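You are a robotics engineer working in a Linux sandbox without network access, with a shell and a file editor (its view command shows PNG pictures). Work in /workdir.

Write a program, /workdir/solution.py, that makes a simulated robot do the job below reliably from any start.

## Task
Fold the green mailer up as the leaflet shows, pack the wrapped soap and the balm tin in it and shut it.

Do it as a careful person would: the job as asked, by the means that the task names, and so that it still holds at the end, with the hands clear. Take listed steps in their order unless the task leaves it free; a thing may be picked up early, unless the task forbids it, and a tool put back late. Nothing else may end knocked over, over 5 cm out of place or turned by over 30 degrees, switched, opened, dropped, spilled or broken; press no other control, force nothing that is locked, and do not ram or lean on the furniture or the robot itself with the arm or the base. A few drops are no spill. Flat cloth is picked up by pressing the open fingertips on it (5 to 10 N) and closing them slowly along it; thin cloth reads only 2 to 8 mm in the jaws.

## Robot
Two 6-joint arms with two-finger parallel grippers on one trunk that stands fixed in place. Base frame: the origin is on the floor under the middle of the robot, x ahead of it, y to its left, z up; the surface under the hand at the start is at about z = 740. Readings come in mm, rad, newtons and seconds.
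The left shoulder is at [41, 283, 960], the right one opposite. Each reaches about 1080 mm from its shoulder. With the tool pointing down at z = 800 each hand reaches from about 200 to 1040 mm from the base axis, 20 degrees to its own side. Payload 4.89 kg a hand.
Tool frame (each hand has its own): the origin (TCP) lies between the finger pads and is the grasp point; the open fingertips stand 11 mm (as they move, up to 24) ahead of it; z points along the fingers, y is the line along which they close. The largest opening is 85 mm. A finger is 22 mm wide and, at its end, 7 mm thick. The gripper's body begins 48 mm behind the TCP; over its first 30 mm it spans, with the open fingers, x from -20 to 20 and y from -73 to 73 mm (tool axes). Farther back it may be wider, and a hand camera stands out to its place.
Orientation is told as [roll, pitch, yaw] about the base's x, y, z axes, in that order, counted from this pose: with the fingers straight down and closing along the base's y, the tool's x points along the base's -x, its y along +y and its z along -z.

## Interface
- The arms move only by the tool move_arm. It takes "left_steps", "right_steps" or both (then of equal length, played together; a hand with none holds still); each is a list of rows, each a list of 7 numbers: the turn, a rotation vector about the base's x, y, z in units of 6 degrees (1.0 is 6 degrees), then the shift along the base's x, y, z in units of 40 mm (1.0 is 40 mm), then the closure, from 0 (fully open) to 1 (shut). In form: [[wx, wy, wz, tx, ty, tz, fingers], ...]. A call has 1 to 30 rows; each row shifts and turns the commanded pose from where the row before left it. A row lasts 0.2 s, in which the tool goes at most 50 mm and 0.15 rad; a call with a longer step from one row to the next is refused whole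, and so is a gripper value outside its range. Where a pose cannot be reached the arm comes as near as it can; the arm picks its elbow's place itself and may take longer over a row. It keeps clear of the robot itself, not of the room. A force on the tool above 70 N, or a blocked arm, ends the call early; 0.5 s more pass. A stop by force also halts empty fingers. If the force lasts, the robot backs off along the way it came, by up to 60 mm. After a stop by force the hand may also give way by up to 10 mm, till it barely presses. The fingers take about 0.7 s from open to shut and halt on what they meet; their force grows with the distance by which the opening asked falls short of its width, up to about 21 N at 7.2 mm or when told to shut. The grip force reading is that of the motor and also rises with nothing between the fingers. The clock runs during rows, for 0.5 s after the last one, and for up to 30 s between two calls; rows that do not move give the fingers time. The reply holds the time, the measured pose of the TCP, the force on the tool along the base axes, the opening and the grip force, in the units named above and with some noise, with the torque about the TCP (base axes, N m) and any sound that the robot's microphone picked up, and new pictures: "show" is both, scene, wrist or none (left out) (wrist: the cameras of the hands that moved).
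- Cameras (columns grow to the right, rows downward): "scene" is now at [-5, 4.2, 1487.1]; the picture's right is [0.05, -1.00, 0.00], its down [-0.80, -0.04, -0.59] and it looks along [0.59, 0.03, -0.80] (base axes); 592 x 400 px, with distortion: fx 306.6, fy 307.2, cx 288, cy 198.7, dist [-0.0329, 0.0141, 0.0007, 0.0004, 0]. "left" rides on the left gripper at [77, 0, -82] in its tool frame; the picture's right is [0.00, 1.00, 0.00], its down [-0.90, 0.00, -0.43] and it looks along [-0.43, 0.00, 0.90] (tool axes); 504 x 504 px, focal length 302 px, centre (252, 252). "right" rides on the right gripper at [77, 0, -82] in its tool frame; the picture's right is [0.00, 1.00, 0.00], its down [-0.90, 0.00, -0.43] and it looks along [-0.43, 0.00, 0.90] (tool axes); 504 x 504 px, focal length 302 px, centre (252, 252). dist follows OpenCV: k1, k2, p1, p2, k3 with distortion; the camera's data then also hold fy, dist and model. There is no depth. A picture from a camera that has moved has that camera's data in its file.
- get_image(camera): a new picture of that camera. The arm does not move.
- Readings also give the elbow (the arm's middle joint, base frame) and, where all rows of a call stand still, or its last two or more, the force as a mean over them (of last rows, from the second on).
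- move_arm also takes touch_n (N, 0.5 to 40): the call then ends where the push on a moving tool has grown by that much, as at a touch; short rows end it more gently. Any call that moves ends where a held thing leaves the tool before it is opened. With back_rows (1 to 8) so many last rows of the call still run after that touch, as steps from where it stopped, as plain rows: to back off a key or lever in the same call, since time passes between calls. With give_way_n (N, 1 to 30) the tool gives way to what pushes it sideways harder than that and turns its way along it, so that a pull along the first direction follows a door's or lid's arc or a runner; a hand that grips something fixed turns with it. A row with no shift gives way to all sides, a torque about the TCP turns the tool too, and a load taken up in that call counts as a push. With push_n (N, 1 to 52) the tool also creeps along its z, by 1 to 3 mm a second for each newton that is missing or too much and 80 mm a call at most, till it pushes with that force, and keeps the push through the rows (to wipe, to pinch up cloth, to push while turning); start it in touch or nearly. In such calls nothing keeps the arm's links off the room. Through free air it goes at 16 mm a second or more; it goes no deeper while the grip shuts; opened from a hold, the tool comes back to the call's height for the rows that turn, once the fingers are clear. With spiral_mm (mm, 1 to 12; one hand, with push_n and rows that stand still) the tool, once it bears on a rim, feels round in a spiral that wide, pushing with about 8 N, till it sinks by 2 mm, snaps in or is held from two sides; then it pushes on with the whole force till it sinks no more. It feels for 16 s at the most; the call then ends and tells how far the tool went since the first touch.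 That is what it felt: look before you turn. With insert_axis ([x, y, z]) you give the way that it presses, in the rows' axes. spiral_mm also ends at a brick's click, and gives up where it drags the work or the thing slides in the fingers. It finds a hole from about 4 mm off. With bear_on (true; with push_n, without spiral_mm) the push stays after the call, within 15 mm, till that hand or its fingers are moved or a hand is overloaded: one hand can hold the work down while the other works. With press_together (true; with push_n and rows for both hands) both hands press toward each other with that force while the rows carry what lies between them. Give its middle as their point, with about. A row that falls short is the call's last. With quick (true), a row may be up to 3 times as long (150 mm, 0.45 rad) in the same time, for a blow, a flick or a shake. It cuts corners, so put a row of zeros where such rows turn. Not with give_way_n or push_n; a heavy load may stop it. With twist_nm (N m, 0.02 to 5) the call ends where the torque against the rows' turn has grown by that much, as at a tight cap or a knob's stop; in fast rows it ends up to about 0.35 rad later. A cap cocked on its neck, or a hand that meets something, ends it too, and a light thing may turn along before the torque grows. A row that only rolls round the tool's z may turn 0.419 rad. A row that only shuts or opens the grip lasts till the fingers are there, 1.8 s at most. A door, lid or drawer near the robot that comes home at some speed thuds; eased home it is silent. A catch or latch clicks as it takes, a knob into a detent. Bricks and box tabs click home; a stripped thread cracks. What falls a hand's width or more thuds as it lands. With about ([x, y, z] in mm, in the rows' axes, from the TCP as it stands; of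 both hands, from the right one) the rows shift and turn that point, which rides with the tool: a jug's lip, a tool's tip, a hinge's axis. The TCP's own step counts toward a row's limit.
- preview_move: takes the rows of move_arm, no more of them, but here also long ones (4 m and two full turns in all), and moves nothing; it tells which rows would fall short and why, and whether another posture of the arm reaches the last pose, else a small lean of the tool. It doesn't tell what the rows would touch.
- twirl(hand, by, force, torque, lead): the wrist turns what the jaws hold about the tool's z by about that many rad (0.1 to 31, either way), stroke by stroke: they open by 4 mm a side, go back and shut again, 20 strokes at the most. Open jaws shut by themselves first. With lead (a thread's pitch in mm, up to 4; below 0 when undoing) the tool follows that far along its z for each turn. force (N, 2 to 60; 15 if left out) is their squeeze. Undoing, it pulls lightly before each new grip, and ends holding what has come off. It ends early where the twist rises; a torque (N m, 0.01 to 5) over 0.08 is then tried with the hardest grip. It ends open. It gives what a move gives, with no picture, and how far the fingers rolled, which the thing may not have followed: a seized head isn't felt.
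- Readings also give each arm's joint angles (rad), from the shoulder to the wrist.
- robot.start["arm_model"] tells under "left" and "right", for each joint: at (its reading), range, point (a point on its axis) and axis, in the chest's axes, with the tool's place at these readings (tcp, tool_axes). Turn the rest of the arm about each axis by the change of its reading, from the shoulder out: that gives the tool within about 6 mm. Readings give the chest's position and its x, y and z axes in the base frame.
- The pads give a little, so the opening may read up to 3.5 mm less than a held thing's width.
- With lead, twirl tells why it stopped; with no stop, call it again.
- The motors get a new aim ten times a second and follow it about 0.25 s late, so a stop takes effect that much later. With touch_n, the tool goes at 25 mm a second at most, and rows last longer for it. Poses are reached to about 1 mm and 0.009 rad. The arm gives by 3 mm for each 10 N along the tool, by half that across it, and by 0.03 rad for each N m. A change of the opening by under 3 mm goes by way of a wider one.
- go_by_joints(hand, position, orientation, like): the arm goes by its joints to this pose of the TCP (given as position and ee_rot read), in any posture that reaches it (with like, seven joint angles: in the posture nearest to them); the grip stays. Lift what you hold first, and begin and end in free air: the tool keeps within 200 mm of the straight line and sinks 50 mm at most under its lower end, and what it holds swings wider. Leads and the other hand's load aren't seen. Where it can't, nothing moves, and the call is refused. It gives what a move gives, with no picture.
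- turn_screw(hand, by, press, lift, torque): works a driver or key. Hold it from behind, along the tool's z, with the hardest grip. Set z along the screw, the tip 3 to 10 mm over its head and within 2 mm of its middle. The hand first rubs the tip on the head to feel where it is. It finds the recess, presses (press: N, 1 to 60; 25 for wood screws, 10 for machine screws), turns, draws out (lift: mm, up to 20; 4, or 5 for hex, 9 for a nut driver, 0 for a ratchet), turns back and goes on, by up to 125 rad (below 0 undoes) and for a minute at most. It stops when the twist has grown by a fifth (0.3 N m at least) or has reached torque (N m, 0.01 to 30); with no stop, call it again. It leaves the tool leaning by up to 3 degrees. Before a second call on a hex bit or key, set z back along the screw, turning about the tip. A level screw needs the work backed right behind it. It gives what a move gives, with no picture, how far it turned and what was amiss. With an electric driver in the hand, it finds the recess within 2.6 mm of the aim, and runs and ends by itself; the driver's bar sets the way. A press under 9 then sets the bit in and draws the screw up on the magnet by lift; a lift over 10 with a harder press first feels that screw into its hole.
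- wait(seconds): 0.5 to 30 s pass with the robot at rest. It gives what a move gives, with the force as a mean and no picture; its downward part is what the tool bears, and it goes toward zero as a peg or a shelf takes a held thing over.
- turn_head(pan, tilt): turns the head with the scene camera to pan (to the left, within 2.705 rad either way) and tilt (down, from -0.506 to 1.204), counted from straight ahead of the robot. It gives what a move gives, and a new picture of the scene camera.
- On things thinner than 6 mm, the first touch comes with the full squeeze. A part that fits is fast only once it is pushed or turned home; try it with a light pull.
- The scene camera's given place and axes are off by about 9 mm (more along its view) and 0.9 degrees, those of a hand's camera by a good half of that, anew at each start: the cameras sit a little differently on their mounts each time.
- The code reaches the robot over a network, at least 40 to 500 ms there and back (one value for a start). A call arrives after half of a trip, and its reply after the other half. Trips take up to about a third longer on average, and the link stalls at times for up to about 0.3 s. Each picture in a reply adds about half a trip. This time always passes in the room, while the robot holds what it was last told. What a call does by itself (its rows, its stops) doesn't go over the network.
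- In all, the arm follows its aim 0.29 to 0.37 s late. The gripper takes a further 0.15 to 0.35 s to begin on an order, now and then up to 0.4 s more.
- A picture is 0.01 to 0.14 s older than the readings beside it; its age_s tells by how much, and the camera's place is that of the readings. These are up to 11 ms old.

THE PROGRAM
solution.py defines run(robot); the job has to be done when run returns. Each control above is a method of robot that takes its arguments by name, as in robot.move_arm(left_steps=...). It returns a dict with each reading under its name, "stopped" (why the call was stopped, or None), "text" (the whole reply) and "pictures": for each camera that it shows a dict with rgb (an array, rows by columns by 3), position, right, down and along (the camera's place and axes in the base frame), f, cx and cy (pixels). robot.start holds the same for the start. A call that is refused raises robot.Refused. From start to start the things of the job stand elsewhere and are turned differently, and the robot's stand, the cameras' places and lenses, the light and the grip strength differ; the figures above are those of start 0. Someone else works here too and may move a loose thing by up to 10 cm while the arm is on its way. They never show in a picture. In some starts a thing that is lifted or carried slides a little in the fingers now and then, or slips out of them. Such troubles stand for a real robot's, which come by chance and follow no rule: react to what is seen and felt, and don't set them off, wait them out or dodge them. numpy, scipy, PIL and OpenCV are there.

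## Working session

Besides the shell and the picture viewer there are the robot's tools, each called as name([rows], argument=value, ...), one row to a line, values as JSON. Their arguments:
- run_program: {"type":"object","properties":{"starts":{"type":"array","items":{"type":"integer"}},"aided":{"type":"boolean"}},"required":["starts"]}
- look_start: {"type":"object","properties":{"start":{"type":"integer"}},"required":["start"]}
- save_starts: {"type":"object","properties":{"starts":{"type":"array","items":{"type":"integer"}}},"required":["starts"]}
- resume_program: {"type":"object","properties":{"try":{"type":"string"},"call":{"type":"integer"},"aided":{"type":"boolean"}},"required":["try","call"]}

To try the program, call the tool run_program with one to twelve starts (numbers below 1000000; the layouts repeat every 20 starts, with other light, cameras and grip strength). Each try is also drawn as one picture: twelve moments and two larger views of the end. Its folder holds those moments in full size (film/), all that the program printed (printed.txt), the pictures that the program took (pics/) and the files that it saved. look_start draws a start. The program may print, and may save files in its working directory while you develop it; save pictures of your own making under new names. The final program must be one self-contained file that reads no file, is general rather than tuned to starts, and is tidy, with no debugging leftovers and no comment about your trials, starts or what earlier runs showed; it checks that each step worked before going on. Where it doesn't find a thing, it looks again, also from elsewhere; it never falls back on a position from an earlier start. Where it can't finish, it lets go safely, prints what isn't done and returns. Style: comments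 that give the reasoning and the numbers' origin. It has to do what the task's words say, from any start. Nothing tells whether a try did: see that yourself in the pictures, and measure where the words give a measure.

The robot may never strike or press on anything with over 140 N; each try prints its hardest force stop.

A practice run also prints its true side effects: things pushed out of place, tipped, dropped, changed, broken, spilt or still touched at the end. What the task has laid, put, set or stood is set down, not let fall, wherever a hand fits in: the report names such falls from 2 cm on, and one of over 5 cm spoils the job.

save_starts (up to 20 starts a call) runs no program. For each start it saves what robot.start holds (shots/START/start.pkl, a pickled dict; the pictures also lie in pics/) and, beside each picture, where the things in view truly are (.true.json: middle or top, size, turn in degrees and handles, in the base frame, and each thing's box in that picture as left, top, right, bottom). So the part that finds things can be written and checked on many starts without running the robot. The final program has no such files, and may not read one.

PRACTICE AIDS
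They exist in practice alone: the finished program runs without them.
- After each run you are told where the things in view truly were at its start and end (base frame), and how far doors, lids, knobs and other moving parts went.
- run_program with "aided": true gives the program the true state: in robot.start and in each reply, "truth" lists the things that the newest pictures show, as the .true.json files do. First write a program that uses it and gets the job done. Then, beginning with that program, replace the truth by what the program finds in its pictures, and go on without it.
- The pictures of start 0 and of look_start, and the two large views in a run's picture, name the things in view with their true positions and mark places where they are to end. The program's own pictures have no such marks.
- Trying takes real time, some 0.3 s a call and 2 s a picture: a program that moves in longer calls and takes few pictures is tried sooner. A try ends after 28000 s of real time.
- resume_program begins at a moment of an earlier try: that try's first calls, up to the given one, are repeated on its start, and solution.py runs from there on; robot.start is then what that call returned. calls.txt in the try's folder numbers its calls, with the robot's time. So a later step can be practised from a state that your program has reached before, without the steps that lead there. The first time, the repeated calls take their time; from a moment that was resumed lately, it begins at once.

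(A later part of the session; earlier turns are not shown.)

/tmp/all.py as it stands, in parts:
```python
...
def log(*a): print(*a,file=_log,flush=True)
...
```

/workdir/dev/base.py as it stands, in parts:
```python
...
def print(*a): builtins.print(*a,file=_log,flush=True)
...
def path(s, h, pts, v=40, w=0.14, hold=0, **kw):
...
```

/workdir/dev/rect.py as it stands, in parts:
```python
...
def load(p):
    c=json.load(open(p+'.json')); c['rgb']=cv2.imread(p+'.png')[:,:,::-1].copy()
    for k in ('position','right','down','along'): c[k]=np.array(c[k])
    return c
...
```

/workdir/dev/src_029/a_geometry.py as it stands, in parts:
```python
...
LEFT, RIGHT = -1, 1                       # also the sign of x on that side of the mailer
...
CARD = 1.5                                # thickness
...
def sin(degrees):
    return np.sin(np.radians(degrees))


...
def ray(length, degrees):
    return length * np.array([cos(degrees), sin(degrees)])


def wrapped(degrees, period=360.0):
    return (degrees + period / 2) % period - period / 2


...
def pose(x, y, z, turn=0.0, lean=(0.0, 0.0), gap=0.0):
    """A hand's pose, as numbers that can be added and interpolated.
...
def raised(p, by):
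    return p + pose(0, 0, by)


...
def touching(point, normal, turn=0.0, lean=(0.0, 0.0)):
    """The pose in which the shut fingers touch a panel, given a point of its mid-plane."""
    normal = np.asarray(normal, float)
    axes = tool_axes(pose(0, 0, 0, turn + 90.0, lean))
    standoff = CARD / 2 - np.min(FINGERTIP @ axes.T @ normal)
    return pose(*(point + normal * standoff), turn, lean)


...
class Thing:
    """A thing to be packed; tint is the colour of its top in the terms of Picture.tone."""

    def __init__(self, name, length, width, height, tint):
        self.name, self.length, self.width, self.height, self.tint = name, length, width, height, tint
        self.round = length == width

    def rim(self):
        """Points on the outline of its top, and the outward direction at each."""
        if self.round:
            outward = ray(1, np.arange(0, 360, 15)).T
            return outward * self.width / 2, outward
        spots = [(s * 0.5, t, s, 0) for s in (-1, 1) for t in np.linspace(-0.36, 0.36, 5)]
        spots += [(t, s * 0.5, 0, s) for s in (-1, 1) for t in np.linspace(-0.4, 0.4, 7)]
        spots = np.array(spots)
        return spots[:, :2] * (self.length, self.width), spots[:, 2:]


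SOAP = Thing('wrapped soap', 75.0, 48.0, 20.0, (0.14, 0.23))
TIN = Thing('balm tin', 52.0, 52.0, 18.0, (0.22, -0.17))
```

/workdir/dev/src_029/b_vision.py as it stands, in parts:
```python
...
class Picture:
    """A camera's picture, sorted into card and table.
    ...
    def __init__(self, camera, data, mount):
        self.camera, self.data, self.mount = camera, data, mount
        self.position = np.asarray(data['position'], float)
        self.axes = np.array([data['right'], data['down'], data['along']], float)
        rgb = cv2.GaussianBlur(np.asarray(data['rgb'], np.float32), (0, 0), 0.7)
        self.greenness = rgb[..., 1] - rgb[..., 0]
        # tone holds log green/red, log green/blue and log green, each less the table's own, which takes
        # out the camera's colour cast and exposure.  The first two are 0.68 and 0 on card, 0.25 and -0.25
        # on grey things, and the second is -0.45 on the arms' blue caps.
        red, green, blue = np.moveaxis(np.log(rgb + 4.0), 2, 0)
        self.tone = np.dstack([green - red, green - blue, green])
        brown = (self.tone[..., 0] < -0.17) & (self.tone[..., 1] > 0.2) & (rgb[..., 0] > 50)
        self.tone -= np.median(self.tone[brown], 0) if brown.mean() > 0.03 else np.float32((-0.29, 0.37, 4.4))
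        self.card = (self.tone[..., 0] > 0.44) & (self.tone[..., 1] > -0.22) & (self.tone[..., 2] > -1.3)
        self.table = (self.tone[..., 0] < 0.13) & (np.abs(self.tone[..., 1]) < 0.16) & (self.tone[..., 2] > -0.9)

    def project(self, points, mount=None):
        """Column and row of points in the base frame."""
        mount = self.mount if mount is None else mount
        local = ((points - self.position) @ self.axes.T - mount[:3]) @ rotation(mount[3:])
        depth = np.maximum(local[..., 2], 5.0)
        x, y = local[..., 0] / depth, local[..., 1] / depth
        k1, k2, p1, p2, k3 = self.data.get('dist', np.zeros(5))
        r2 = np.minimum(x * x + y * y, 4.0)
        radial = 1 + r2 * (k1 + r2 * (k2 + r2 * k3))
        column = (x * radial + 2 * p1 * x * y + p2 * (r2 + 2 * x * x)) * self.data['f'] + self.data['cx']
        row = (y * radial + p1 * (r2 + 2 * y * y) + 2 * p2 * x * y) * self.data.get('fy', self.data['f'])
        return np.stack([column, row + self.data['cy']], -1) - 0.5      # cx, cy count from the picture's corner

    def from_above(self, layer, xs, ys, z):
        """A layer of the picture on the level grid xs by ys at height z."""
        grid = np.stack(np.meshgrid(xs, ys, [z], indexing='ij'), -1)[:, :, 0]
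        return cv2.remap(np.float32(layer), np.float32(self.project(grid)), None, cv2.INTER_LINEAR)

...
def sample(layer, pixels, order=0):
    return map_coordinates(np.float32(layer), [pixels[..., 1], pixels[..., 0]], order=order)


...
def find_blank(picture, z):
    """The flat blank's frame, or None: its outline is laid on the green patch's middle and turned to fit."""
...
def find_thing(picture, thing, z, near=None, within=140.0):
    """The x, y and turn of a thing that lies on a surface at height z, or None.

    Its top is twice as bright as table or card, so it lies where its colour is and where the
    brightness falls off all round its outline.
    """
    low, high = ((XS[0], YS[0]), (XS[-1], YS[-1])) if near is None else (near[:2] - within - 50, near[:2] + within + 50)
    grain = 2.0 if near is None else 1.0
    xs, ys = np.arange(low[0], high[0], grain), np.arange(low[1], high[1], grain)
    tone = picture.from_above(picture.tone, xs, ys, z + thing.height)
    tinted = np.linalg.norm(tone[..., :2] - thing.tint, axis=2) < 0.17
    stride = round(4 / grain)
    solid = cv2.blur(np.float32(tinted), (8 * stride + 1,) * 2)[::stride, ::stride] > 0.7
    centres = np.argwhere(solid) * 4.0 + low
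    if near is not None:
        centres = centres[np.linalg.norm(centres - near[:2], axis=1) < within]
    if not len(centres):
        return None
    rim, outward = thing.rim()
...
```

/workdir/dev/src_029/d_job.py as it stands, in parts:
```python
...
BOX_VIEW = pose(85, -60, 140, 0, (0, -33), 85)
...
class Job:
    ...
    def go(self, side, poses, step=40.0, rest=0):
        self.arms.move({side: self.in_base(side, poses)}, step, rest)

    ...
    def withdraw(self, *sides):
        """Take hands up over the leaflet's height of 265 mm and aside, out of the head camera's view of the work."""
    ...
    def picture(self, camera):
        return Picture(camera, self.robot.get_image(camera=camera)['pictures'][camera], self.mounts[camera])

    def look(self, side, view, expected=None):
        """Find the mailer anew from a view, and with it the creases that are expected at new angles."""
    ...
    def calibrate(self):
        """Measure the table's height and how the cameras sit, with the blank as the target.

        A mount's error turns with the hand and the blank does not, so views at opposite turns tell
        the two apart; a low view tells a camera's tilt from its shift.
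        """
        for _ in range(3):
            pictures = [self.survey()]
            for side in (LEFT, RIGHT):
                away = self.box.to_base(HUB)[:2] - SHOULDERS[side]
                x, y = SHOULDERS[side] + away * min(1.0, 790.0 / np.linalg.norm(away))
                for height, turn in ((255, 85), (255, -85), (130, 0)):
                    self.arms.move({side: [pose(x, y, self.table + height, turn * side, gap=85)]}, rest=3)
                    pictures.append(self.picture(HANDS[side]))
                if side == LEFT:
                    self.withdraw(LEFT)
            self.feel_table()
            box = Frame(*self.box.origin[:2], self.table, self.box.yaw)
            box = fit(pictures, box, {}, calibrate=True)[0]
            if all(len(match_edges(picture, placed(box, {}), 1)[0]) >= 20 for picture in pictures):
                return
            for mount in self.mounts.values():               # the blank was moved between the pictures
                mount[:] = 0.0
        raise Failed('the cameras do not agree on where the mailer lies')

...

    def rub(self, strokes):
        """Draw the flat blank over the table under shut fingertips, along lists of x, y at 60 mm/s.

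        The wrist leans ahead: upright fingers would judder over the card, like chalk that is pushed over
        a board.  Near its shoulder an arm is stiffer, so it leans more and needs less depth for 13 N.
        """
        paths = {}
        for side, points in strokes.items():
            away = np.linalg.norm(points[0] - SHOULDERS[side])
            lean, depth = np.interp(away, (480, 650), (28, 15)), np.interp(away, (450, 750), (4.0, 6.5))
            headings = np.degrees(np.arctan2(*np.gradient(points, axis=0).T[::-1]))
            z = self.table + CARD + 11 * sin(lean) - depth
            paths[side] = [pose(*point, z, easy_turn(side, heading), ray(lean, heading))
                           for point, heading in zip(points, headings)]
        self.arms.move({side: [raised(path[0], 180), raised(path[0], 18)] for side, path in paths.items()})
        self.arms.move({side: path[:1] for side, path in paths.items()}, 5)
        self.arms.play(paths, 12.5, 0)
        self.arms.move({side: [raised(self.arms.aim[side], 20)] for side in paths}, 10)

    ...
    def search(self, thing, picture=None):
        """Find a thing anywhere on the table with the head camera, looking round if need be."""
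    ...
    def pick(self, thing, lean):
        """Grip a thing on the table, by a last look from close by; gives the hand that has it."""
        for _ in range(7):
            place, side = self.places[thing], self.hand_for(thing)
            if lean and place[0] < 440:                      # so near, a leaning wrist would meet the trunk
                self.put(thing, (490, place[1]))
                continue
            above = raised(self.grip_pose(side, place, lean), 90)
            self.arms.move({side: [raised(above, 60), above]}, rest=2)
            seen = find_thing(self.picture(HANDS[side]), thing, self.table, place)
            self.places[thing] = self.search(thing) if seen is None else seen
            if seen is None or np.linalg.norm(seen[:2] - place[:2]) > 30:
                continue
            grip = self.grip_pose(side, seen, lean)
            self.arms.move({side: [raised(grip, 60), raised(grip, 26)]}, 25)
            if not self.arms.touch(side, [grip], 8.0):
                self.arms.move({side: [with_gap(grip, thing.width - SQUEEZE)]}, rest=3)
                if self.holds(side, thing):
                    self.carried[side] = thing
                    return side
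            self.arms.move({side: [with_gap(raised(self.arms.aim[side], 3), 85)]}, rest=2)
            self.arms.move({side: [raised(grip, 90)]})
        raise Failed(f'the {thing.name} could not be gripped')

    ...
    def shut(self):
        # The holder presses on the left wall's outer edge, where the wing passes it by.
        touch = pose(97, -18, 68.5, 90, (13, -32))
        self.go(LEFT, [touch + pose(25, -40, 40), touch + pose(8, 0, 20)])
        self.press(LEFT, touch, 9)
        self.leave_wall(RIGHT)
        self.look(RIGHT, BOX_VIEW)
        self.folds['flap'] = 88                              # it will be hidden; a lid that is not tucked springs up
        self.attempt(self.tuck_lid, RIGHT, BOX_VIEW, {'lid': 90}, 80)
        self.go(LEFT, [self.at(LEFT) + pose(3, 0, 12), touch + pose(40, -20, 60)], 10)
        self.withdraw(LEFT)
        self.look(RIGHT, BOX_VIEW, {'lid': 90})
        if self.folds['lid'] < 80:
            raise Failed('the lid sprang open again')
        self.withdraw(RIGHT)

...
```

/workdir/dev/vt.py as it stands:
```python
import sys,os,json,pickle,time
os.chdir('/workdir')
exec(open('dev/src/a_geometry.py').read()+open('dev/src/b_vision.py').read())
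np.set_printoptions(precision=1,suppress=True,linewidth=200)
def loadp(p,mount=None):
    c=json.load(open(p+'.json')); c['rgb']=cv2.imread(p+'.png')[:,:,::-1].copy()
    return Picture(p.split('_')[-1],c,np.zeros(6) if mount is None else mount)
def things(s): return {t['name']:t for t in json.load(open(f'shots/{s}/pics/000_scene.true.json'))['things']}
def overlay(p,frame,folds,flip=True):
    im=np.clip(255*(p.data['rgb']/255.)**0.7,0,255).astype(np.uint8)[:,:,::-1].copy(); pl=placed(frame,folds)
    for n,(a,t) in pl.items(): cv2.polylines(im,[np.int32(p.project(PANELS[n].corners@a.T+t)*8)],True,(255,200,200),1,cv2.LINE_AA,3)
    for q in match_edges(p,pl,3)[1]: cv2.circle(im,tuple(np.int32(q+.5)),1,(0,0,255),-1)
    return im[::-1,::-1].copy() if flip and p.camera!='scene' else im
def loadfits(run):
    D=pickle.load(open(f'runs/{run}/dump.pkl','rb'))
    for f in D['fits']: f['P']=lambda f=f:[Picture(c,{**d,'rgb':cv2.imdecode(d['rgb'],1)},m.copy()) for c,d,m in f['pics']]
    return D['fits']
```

View /tmp/a.png

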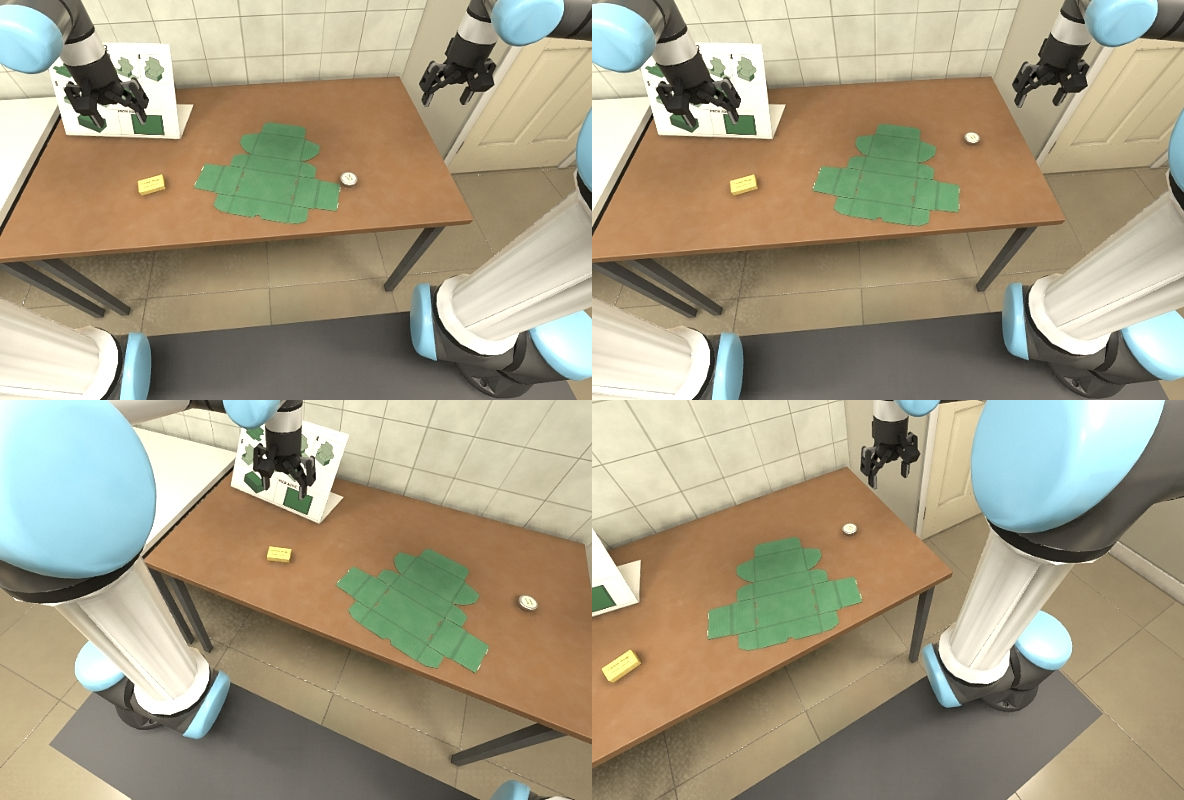

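```bash
cd /workdir; ls runs/029_start29/pics | grep -v png | head -4; cat > dev/tints.py <<'EOF'
"""tone of the things' tops in all saved pictures that have a truth"""
exec(open('/workdir/dev/vt.py').read())
import glob
def cases():
    for s in sorted(os.listdir('shots'),key=int):
        for c in ('scene','left','right'):
            p=f'shots/{s}/pics/000_{c}'
            T={t['name']:t for t in json.load(open(p+'.true.json'))['things']}
            for th in (SOAP,TIN):
                if th.name in T: yield f'{s}{c[0]}',p,th,T[th.name]['centre'],None
    for d in sorted(glob.glob('runs/0*_start*')):
        if int(d[5:8])<28 or not os.path.exists(d+'/log.txt'): continue
        L=open(d+'/log.txt').read(); S=pickle.load(open(d+'/dump.pkl','rb'))['states']; mt=S[max(S)]['mounts']
        P=sorted(glob.glob(d+'/pics/*scene.png'))
        for th in (SOAP,TIN):
            m=re.search(th.name+r' by scene: .*? true (\[.*?\])',L)
            if m: yield d[5:8]+'_'+d[14:],P[4][:-4],th,eval(m.group(1)),np.array(mt['scene'])
if __name__=='__main__':
  out={SOAP:[],TIN:[]}
  for n,p,th,c,mt in cases():
    P=loadp(p,mt); g=np.arange(-12,13,3.); q=P.project(np.array([c[0],c[1],740+th.height]))
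    if not(20<q[0]<P.card.shape[1]-20 and 20<q[1]<P.card.shape[0]-20): continue
    if mt is None:
        f=find_thing(P,th,740.,np.array(c))
        if f is None: print('miss',n,th.name); continue
        c=f
    t=np.median(P.from_above(P.tone,c[0]+g,c[1]+g,740+th.height).reshape(-1,3),0); rgb=np.median(P.from_above(P.data['rgb'],c[0]+g,c[1]+g,740+th.height).reshape(-1,3),0)
    ring=np.median([sample(P.tone[...,k],P.project(np.c_[np.array(c[:2])+ray(65,np.arange(0,360,10)).T,np.full(36,740.)])) for k in range(3)],1)
    out[th].append((n,t,rgb,ring))
  np.set_printoptions(precision=2)
  for th,v in out.items():
    T=np.array([x[1] for x in v]); print(th.name,len(v),T.mean(0),T.min(0),T.max(0))
    for x in sorted(v,key=lambda x:-np.linalg.norm(x[1][:2]-th.tint))[:5]: print('  ',*x)
EOF
python3 dev/tints.py
```

```text
000_left.json
000_right.json
000_scene.json
002_scene.json
wrapped soap 66 [0.14 0.25 0.72] [0.12 0.15 0.53] [0.28 0.3  0.8 ]
   029_29 [0.28 0.15 0.64] [254.59 252.35 149.06] [-0.01  0.01  0.06]
   2l [0.12 0.3  0.53] [156.24 139.89  74.94] [-0.02  0.04 -0.16]
   5l [0.12 0.28 0.61] [181.57 167.41  94.36] [-0.01  0.03 -0.1 ]
   029_31 [0.13 0.28 0.7 ] [206.48 164.38  82.99] [-0.01  0.01  0.03]
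   12l [0.13 0.28 0.61] [150.11 141.64  75.55] [-0.01  0.01 -0.1 ]
balm tin 62 [ 0.23 -0.16  0.74] [ 0.2  -0.25  0.57] [ 0.29 -0.12  0.88]
   029_29 [ 0.29 -0.25  0.62] [249.9  248.75 217.12] [-0.   -0.01  0.01]
   17r [ 0.21 -0.12  0.61] [163.53 147.94 112.94] [-0.01  0.04 -0.2 ]
   7r [ 0.2  -0.13  0.81] [203.49 191.95 165.15] [-0.    0.   -0.01]
   3r [ 0.2  -0.13  0.79] [212.78 199.22 163.94] [-0.    0.    0.02]
   2r [ 0.22 -0.13  0.58] [147.6  138.04 110.88] [-0.    0.02 -0.16]
```

```bash
cd /workdir/dev; python3 - <<'EOF'
p='src/b_vision.py'; s=open(p).read()
s=s.replace("""        self.tone -= np.median(self.tone[brown], 0) if brown.mean() > 0.03 else np.float32((-0.29, 0.37, 4.4))
""","""        self.table_tone = np.median(self.tone[brown], 0) if brown.mean() > 0.03 else np.float32((-0.29, 0.37, 4.4))
        self.tone -= self.table_tone
""")
s=s.replace('''    def project(self, points, mount=None):''','''    def shown(self, tone):
        """The two colour ratios of a tone as this picture shows them, where a bright channel may be cut off."""
        over_red, over_blue, green = tone + self.table_tone
        red, green, blue = np.minimum((green - over_red, green, green - over_blue), np.log(255 + 4.0))
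        return (green - red, green - blue) - self.table_tone[:2]

    def project(self, points, mount=None):''')
s=s.replace("tone[..., :2] - thing.tint","tone[..., :2] - picture.shown(thing.tone)")
open(p,'w').write(s)
p='src/a_geometry.py'; s=open(p).read()
s=s.replace("tint is the colour","tone is the colour").replace("height, tint):","height, tone):").replace("self.tint = name, length, width, height, tint","self.tone = name, length, width, height, tone")
s=s.replace("(0.14, 0.23))","(0.14, 0.24, 0.72))").replace("(0.22, -0.17))","(0.22, -0.17, 0.74))")
open(p,'w').write(s)
p='src/d_job.py'; s=open(p).read()
s=s.replace("def rub(self, strokes):","def rub(self, strokes, height=CARD):").replace("Draw the flat blank over the table under shut","Draw something flat over the table under shut").replace("z = self.table + CARD + 11 * sin(lean) - depth","z = self.table + height + 11 * sin(lean) - depth")
s=s.replace("""            if lean and place[0] < 440: ""","""            if lean and abs(place[1] - self.box.origin[1]) < 215:    # so near the box, the open hand has no room
                self.rub({side: [place[:2], (place[0], self.box.origin[1] - 270 * side)]}, thing.height)
                self.places[thing] = self.search(thing)
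                continue
            if lean and place[0] < 440: """)
s=s.replace("# so near, a leaning wrist would meet the trunk","        # so near the trunk, a leaning wrist has none")
s=s.replace("touch = pose(97, -18, 68.5, 90, (13, -32))","touch = pose(98, -18, 68.5, 90, (13, -32))")
s=s.replace("""        self.withdraw(LEFT)
        self.look(RIGHT, BOX_VIEW, {'lid': 90})
""","""        self.withdraw(LEFT)
        # The lid's edge may have come to rest on the holder's fingertip, so press it level with the walls.
        self.look(RIGHT, BOX_VIEW)
        level = touching((0, -30, 64), (0, 0, 1), 0, (0, -10))
        self.go(RIGHT, [raised(level, 20)], 20)
        self.go(RIGHT, [level], 3, rest=5)
        self.go(RIGHT, [raised(level, 30)], 10)
        self.look(RIGHT, BOX_VIEW, {'lid': 90})
""")
open(p,'w').write(s)
EOF
sed -i 's/th.tint/th.tone[:2]/' tints.py
cat > vcheck.py <<'EOF'
"""finders on saved starts: vcheck.py first last [gain]"""
exec(open('/workdir/dev/vt.py').read())
gain=float(sys.argv[3]) if len(sys.argv)>3 else 1; G=[]; n=0
for s in sorted(map(int,os.listdir('shots'))):
    if not int(sys.argv[1])<=s<=int(sys.argv[2]): continue
    for c in ('scene','left','right'):
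        p=f'shots/{s}/pics/000_{c}'; P=loadp(p); P=Picture(c,{**P.data,'rgb':np.uint8(np.clip(P.data['rgb']*gain,0,255))},P.mount); G.append(P.table_tone)
        T={t['name']:t for t in json.load(open(p+'.true.json'))['things']}
        for th in (SOAP,TIN):
            if th.name not in T: continue
            t=np.array(T[th.name]['centre']); q=P.project(t); m=25 if c=='scene' else 60
            if not(m<q[0]<P.card.shape[1]-m and m<q[1]<P.card.shape[0]-m): continue
            f=find_thing(P,th,740.,None if c=='scene' else t); n+=1
            if f is None or np.linalg.norm(f[:2]-t[:2])>45: print('miss',s,c,th.name,f,q)
        if c=='scene':
            b=find_blank(P,740.); t=T['green mailer']
            if b is None or abs(wrapped(b.yaw-t['yaw']))>4: print('blank',s,b and b.yaw)
G=np.array(G); np.set_printoptions(precision=2); print(n,'things; table tone',G.min(0),G.max(0))
EOF
python3 vcheck.py 0 200 1; python3 vcheck.py 0 200 1.35;  python3 vcheck.py 0 200 0.6; python3 - <<'EOF'
exec(open('/workdir/dev/vt.py').read())
import glob
print([find_thing(loadp(p[:-4]),SOAP,740.) is not None for p in sorted(glob.glob('runs/029_start29/pics/*scene.png'))].count(False),'misses in start 29')
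EOF
```

```text
85 things; table tone [-0.38  0.26  4.15] [-0.19  0.45  4.7 ]
85 things; table tone [-0.38  0.26  4.42] [-0.2   0.46  4.99]
85 things; table tone [-0.36  0.25  3.72] [-0.19  0.42  4.21]
0 misses in start 29
```

save_starts(starts=[200,201,202,203,204,205,206,207,208,209,210,211,212,213,214,215,216,217,218,219])

```text
shots/200: start.pkl, pics/000_scene.true.json, pics/000_right.true.json, pics/000_left.true.json
shots/201: start.pkl, pics/000_scene.true.json, pics/000_right.true.json, pics/000_left.true.json
shots/202: start.pkl, pics/000_scene.true.json, pics/000_right.true.json, pics/000_left.true.json
shots/203: start.pkl, pics/000_scene.true.json, pics/000_right.true.json, pics/000_left.true.json
shots/204: start.pkl, pics/000_scene.true.json, pics/000_right.true.json, pics/000_left.true.json
shots/205: start.pkl, pics/000_scene.true.json, pics/000_right.true.json, pics/000_left.true.json
shots/206: start.pkl, pics/000_scene.true.json, pics/000_right.true.json, pics/000_left.true.json
shots/207: start.pkl, pics/000_scene.true.json, pics/000_right.true.json, pics/000_left.true.json
shots/208: start.pkl, pics/000_scene.true.json, pics/000_right.true.json, pics/000_left.true.json
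shots/209: start.pkl, pics/000_scene.true.json, pics/000_right.true.json, pics/000_left.true.json
shots/210: start.pkl, pics/000_scene.true.json, pics/000_right.true.json, pics/000_left.true.json
shots/211: start.pkl, pics/000_scene.true.json, pics/000_right.true.json, pics/000_left.true.json
shots/212: start.pkl, pics/000_scene.true.json, pics/000_right.true.json, pics/000_left.true.json
shots/213: start.pkl, pics/000_scene.true.json, pics/000_right.true.json, pics/000_left.true.json
shots/214: start.pkl, pics/000_scene.true.json, pics/000_right.true.json, pics/000_left.true.json
shots/215: start.pkl, pics/000_scene.true.json, pics/000_right.true.json, pics/000_left.true.json
shots/216: start.pkl, pics/000_scene.true.json, pics/000_right.true.json, pics/000_left.true.json
shots/217: start.pkl, pics/000_scene.true.json, pics/000_right.true.json, pics/000_left.true.json
shots/218: start.pkl, pics/000_scene.true.json, pics/000_right.true.json, pics/000_left.true.json
shots/219: start.pkl, pics/000_scene.true.json, pics/000_right.true.json, pics/000_left.true.json
```

save_starts(starts=[220,221,222,223,224,225,226,227,228,229,230,231,232,233,234,235,236,237,238,239])

```text
shots/220: start.pkl, pics/000_scene.true.json, pics/000_right.true.json, pics/000_left.true.json
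shots/221: start.pkl, pics/000_scene.true.json, pics/000_right.true.json, pics/000_left.true.json
shots/222: start.pkl, pics/000_scene.true.json, pics/000_right.true.json, pics/000_left.true.json
shots/223: start.pkl, pics/000_scene.true.json, pics/000_right.true.json, pics/000_left.true.json
shots/224: start.pkl, pics/000_scene.true.json, pics/000_right.true.json, pics/000_left.true.json
shots/225: start.pkl, pics/000_scene.true.json, pics/000_right.true.json, pics/000_left.true.json
shots/226: start.pkl, pics/000_scene.true.json, pics/000_right.true.json, pics/000_left.true.json
shots/227: start.pkl, pics/000_scene.true.json, pics/000_right.true.json, pics/000_left.true.json
shots/228: start.pkl, pics/000_scene.true.json, pics/000_right.true.json, pics/000_left.true.json
shots/229: start.pkl, pics/000_scene.true.json, pics/000_right.true.json, pics/000_left.true.json
shots/230: start.pkl, pics/000_scene.true.json, pics/000_right.true.json, pics/000_left.true.json
shots/231: start.pkl, pics/000_scene.true.json, pics/000_right.true.json, pics/000_left.true.json
shots/232: start.pkl, pics/000_scene.true.json, pics/000_right.true.json, pics/000_left.true.json
shots/233: start.pkl, pics/000_scene.true.json, pics/000_right.true.json, pics/000_left.true.json
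shots/234: start.pkl, pics/000_scene.true.json, pics/000_right.true.json, pics/000_left.true.json
shots/235: start.pkl, pics/000_scene.true.json, pics/000_right.true.json, pics/000_left.true.json
shots/236: start.pkl, pics/000_scene.true.json, pics/000_right.true.json, pics/000_left.true.json
shots/237: start.pkl, pics/000_scene.true.json, pics/000_right.true.json, pics/000_left.true.json
shots/238: start.pkl, pics/000_scene.true.json, pics/000_right.true.json, pics/000_left.true.json
shots/239: start.pkl, pics/000_scene.true.json, pics/000_right.true.json, pics/000_left.true.json
```

```bash
cd /workdir/dev
python3 vcheck.py 200 300 1; python3 vcheck.py 200 300 1.6
```

```text
miss 209 scene wrapped soap None [183.6 187.9]
miss 209 scene balm tin None [365.4 199.6]
138 things; table tone [-0.35  0.24  4.  ] [-0.18  0.44  4.75]
miss 209 scene wrapped soap None [183.6 187.9]
miss 222 left wrapped soap None [321.2 300.3]
138 things; table tone [-0.36  0.25  4.43] [-0.19  0.46  5.2 ]
```

```bash
cd /workdir; python3 - <<'EOF'
exec(open('/workdir/dev/vt.py').read())
np.set_printoptions(precision=2)
P=loadp('shots/209/pics/000_scene'); print(P.table_tone)
print('on table',np.median(P.from_above(P.tone,np.arange(450,800,5.),np.arange(-400,-300,5.),740.).reshape(-1,3),0))
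im=P.data['rgb'][:,:,::-1]; m=im.copy(); m[P.table]=(0,0,255); m[P.card]=(0,255,0)
Q=loadp('shots/222/pics/000_left'); q=np.uint8(np.clip(Q.data['rgb']*1.6,0,255))[:400,:,::-1]; print(Q.table_tone)
cv2.imwrite('/tmp/a.png',np.hstack([im,m,q]))
EOF
```

```text
[-0.23  0.31  4.36]
on table [-0.18  0.12 -0.12]
[-0.28  0.32  4.48]
```

View /tmp/a.png

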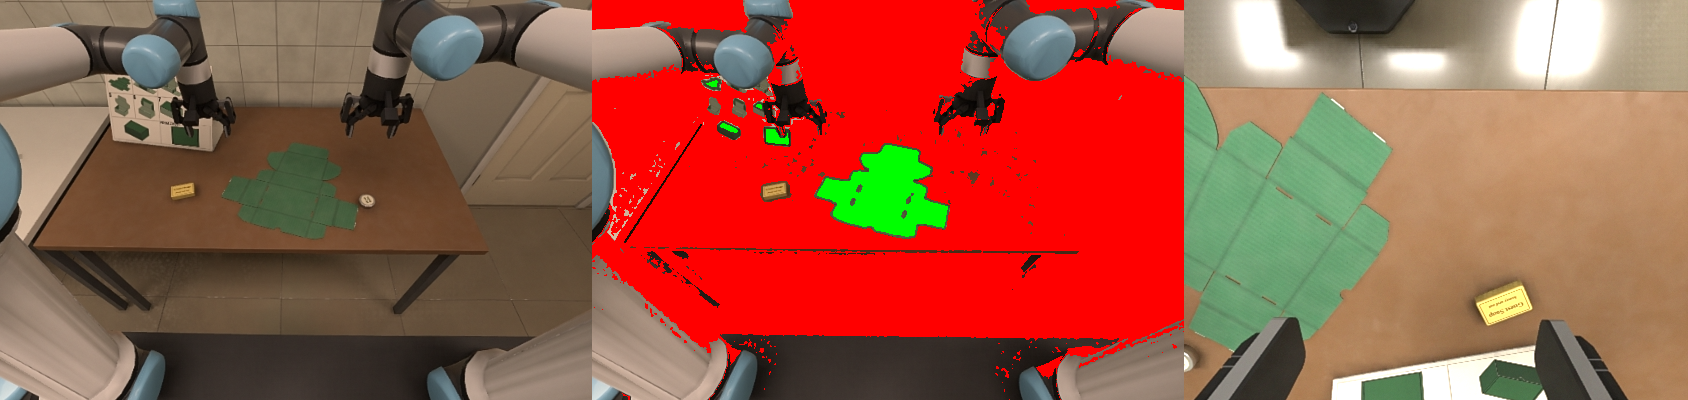

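```bash
cd /workdir && ls dev/src && wc -l dev/src/*
```

```text
a_geometry.py
b_vision.py
c_arms.py
d_job.py
  218 dev/src/a_geometry.py
  267 dev/src/b_vision.py
   89 dev/src/c_arms.py
  683 dev/src/d_job.py
 1257 total
```

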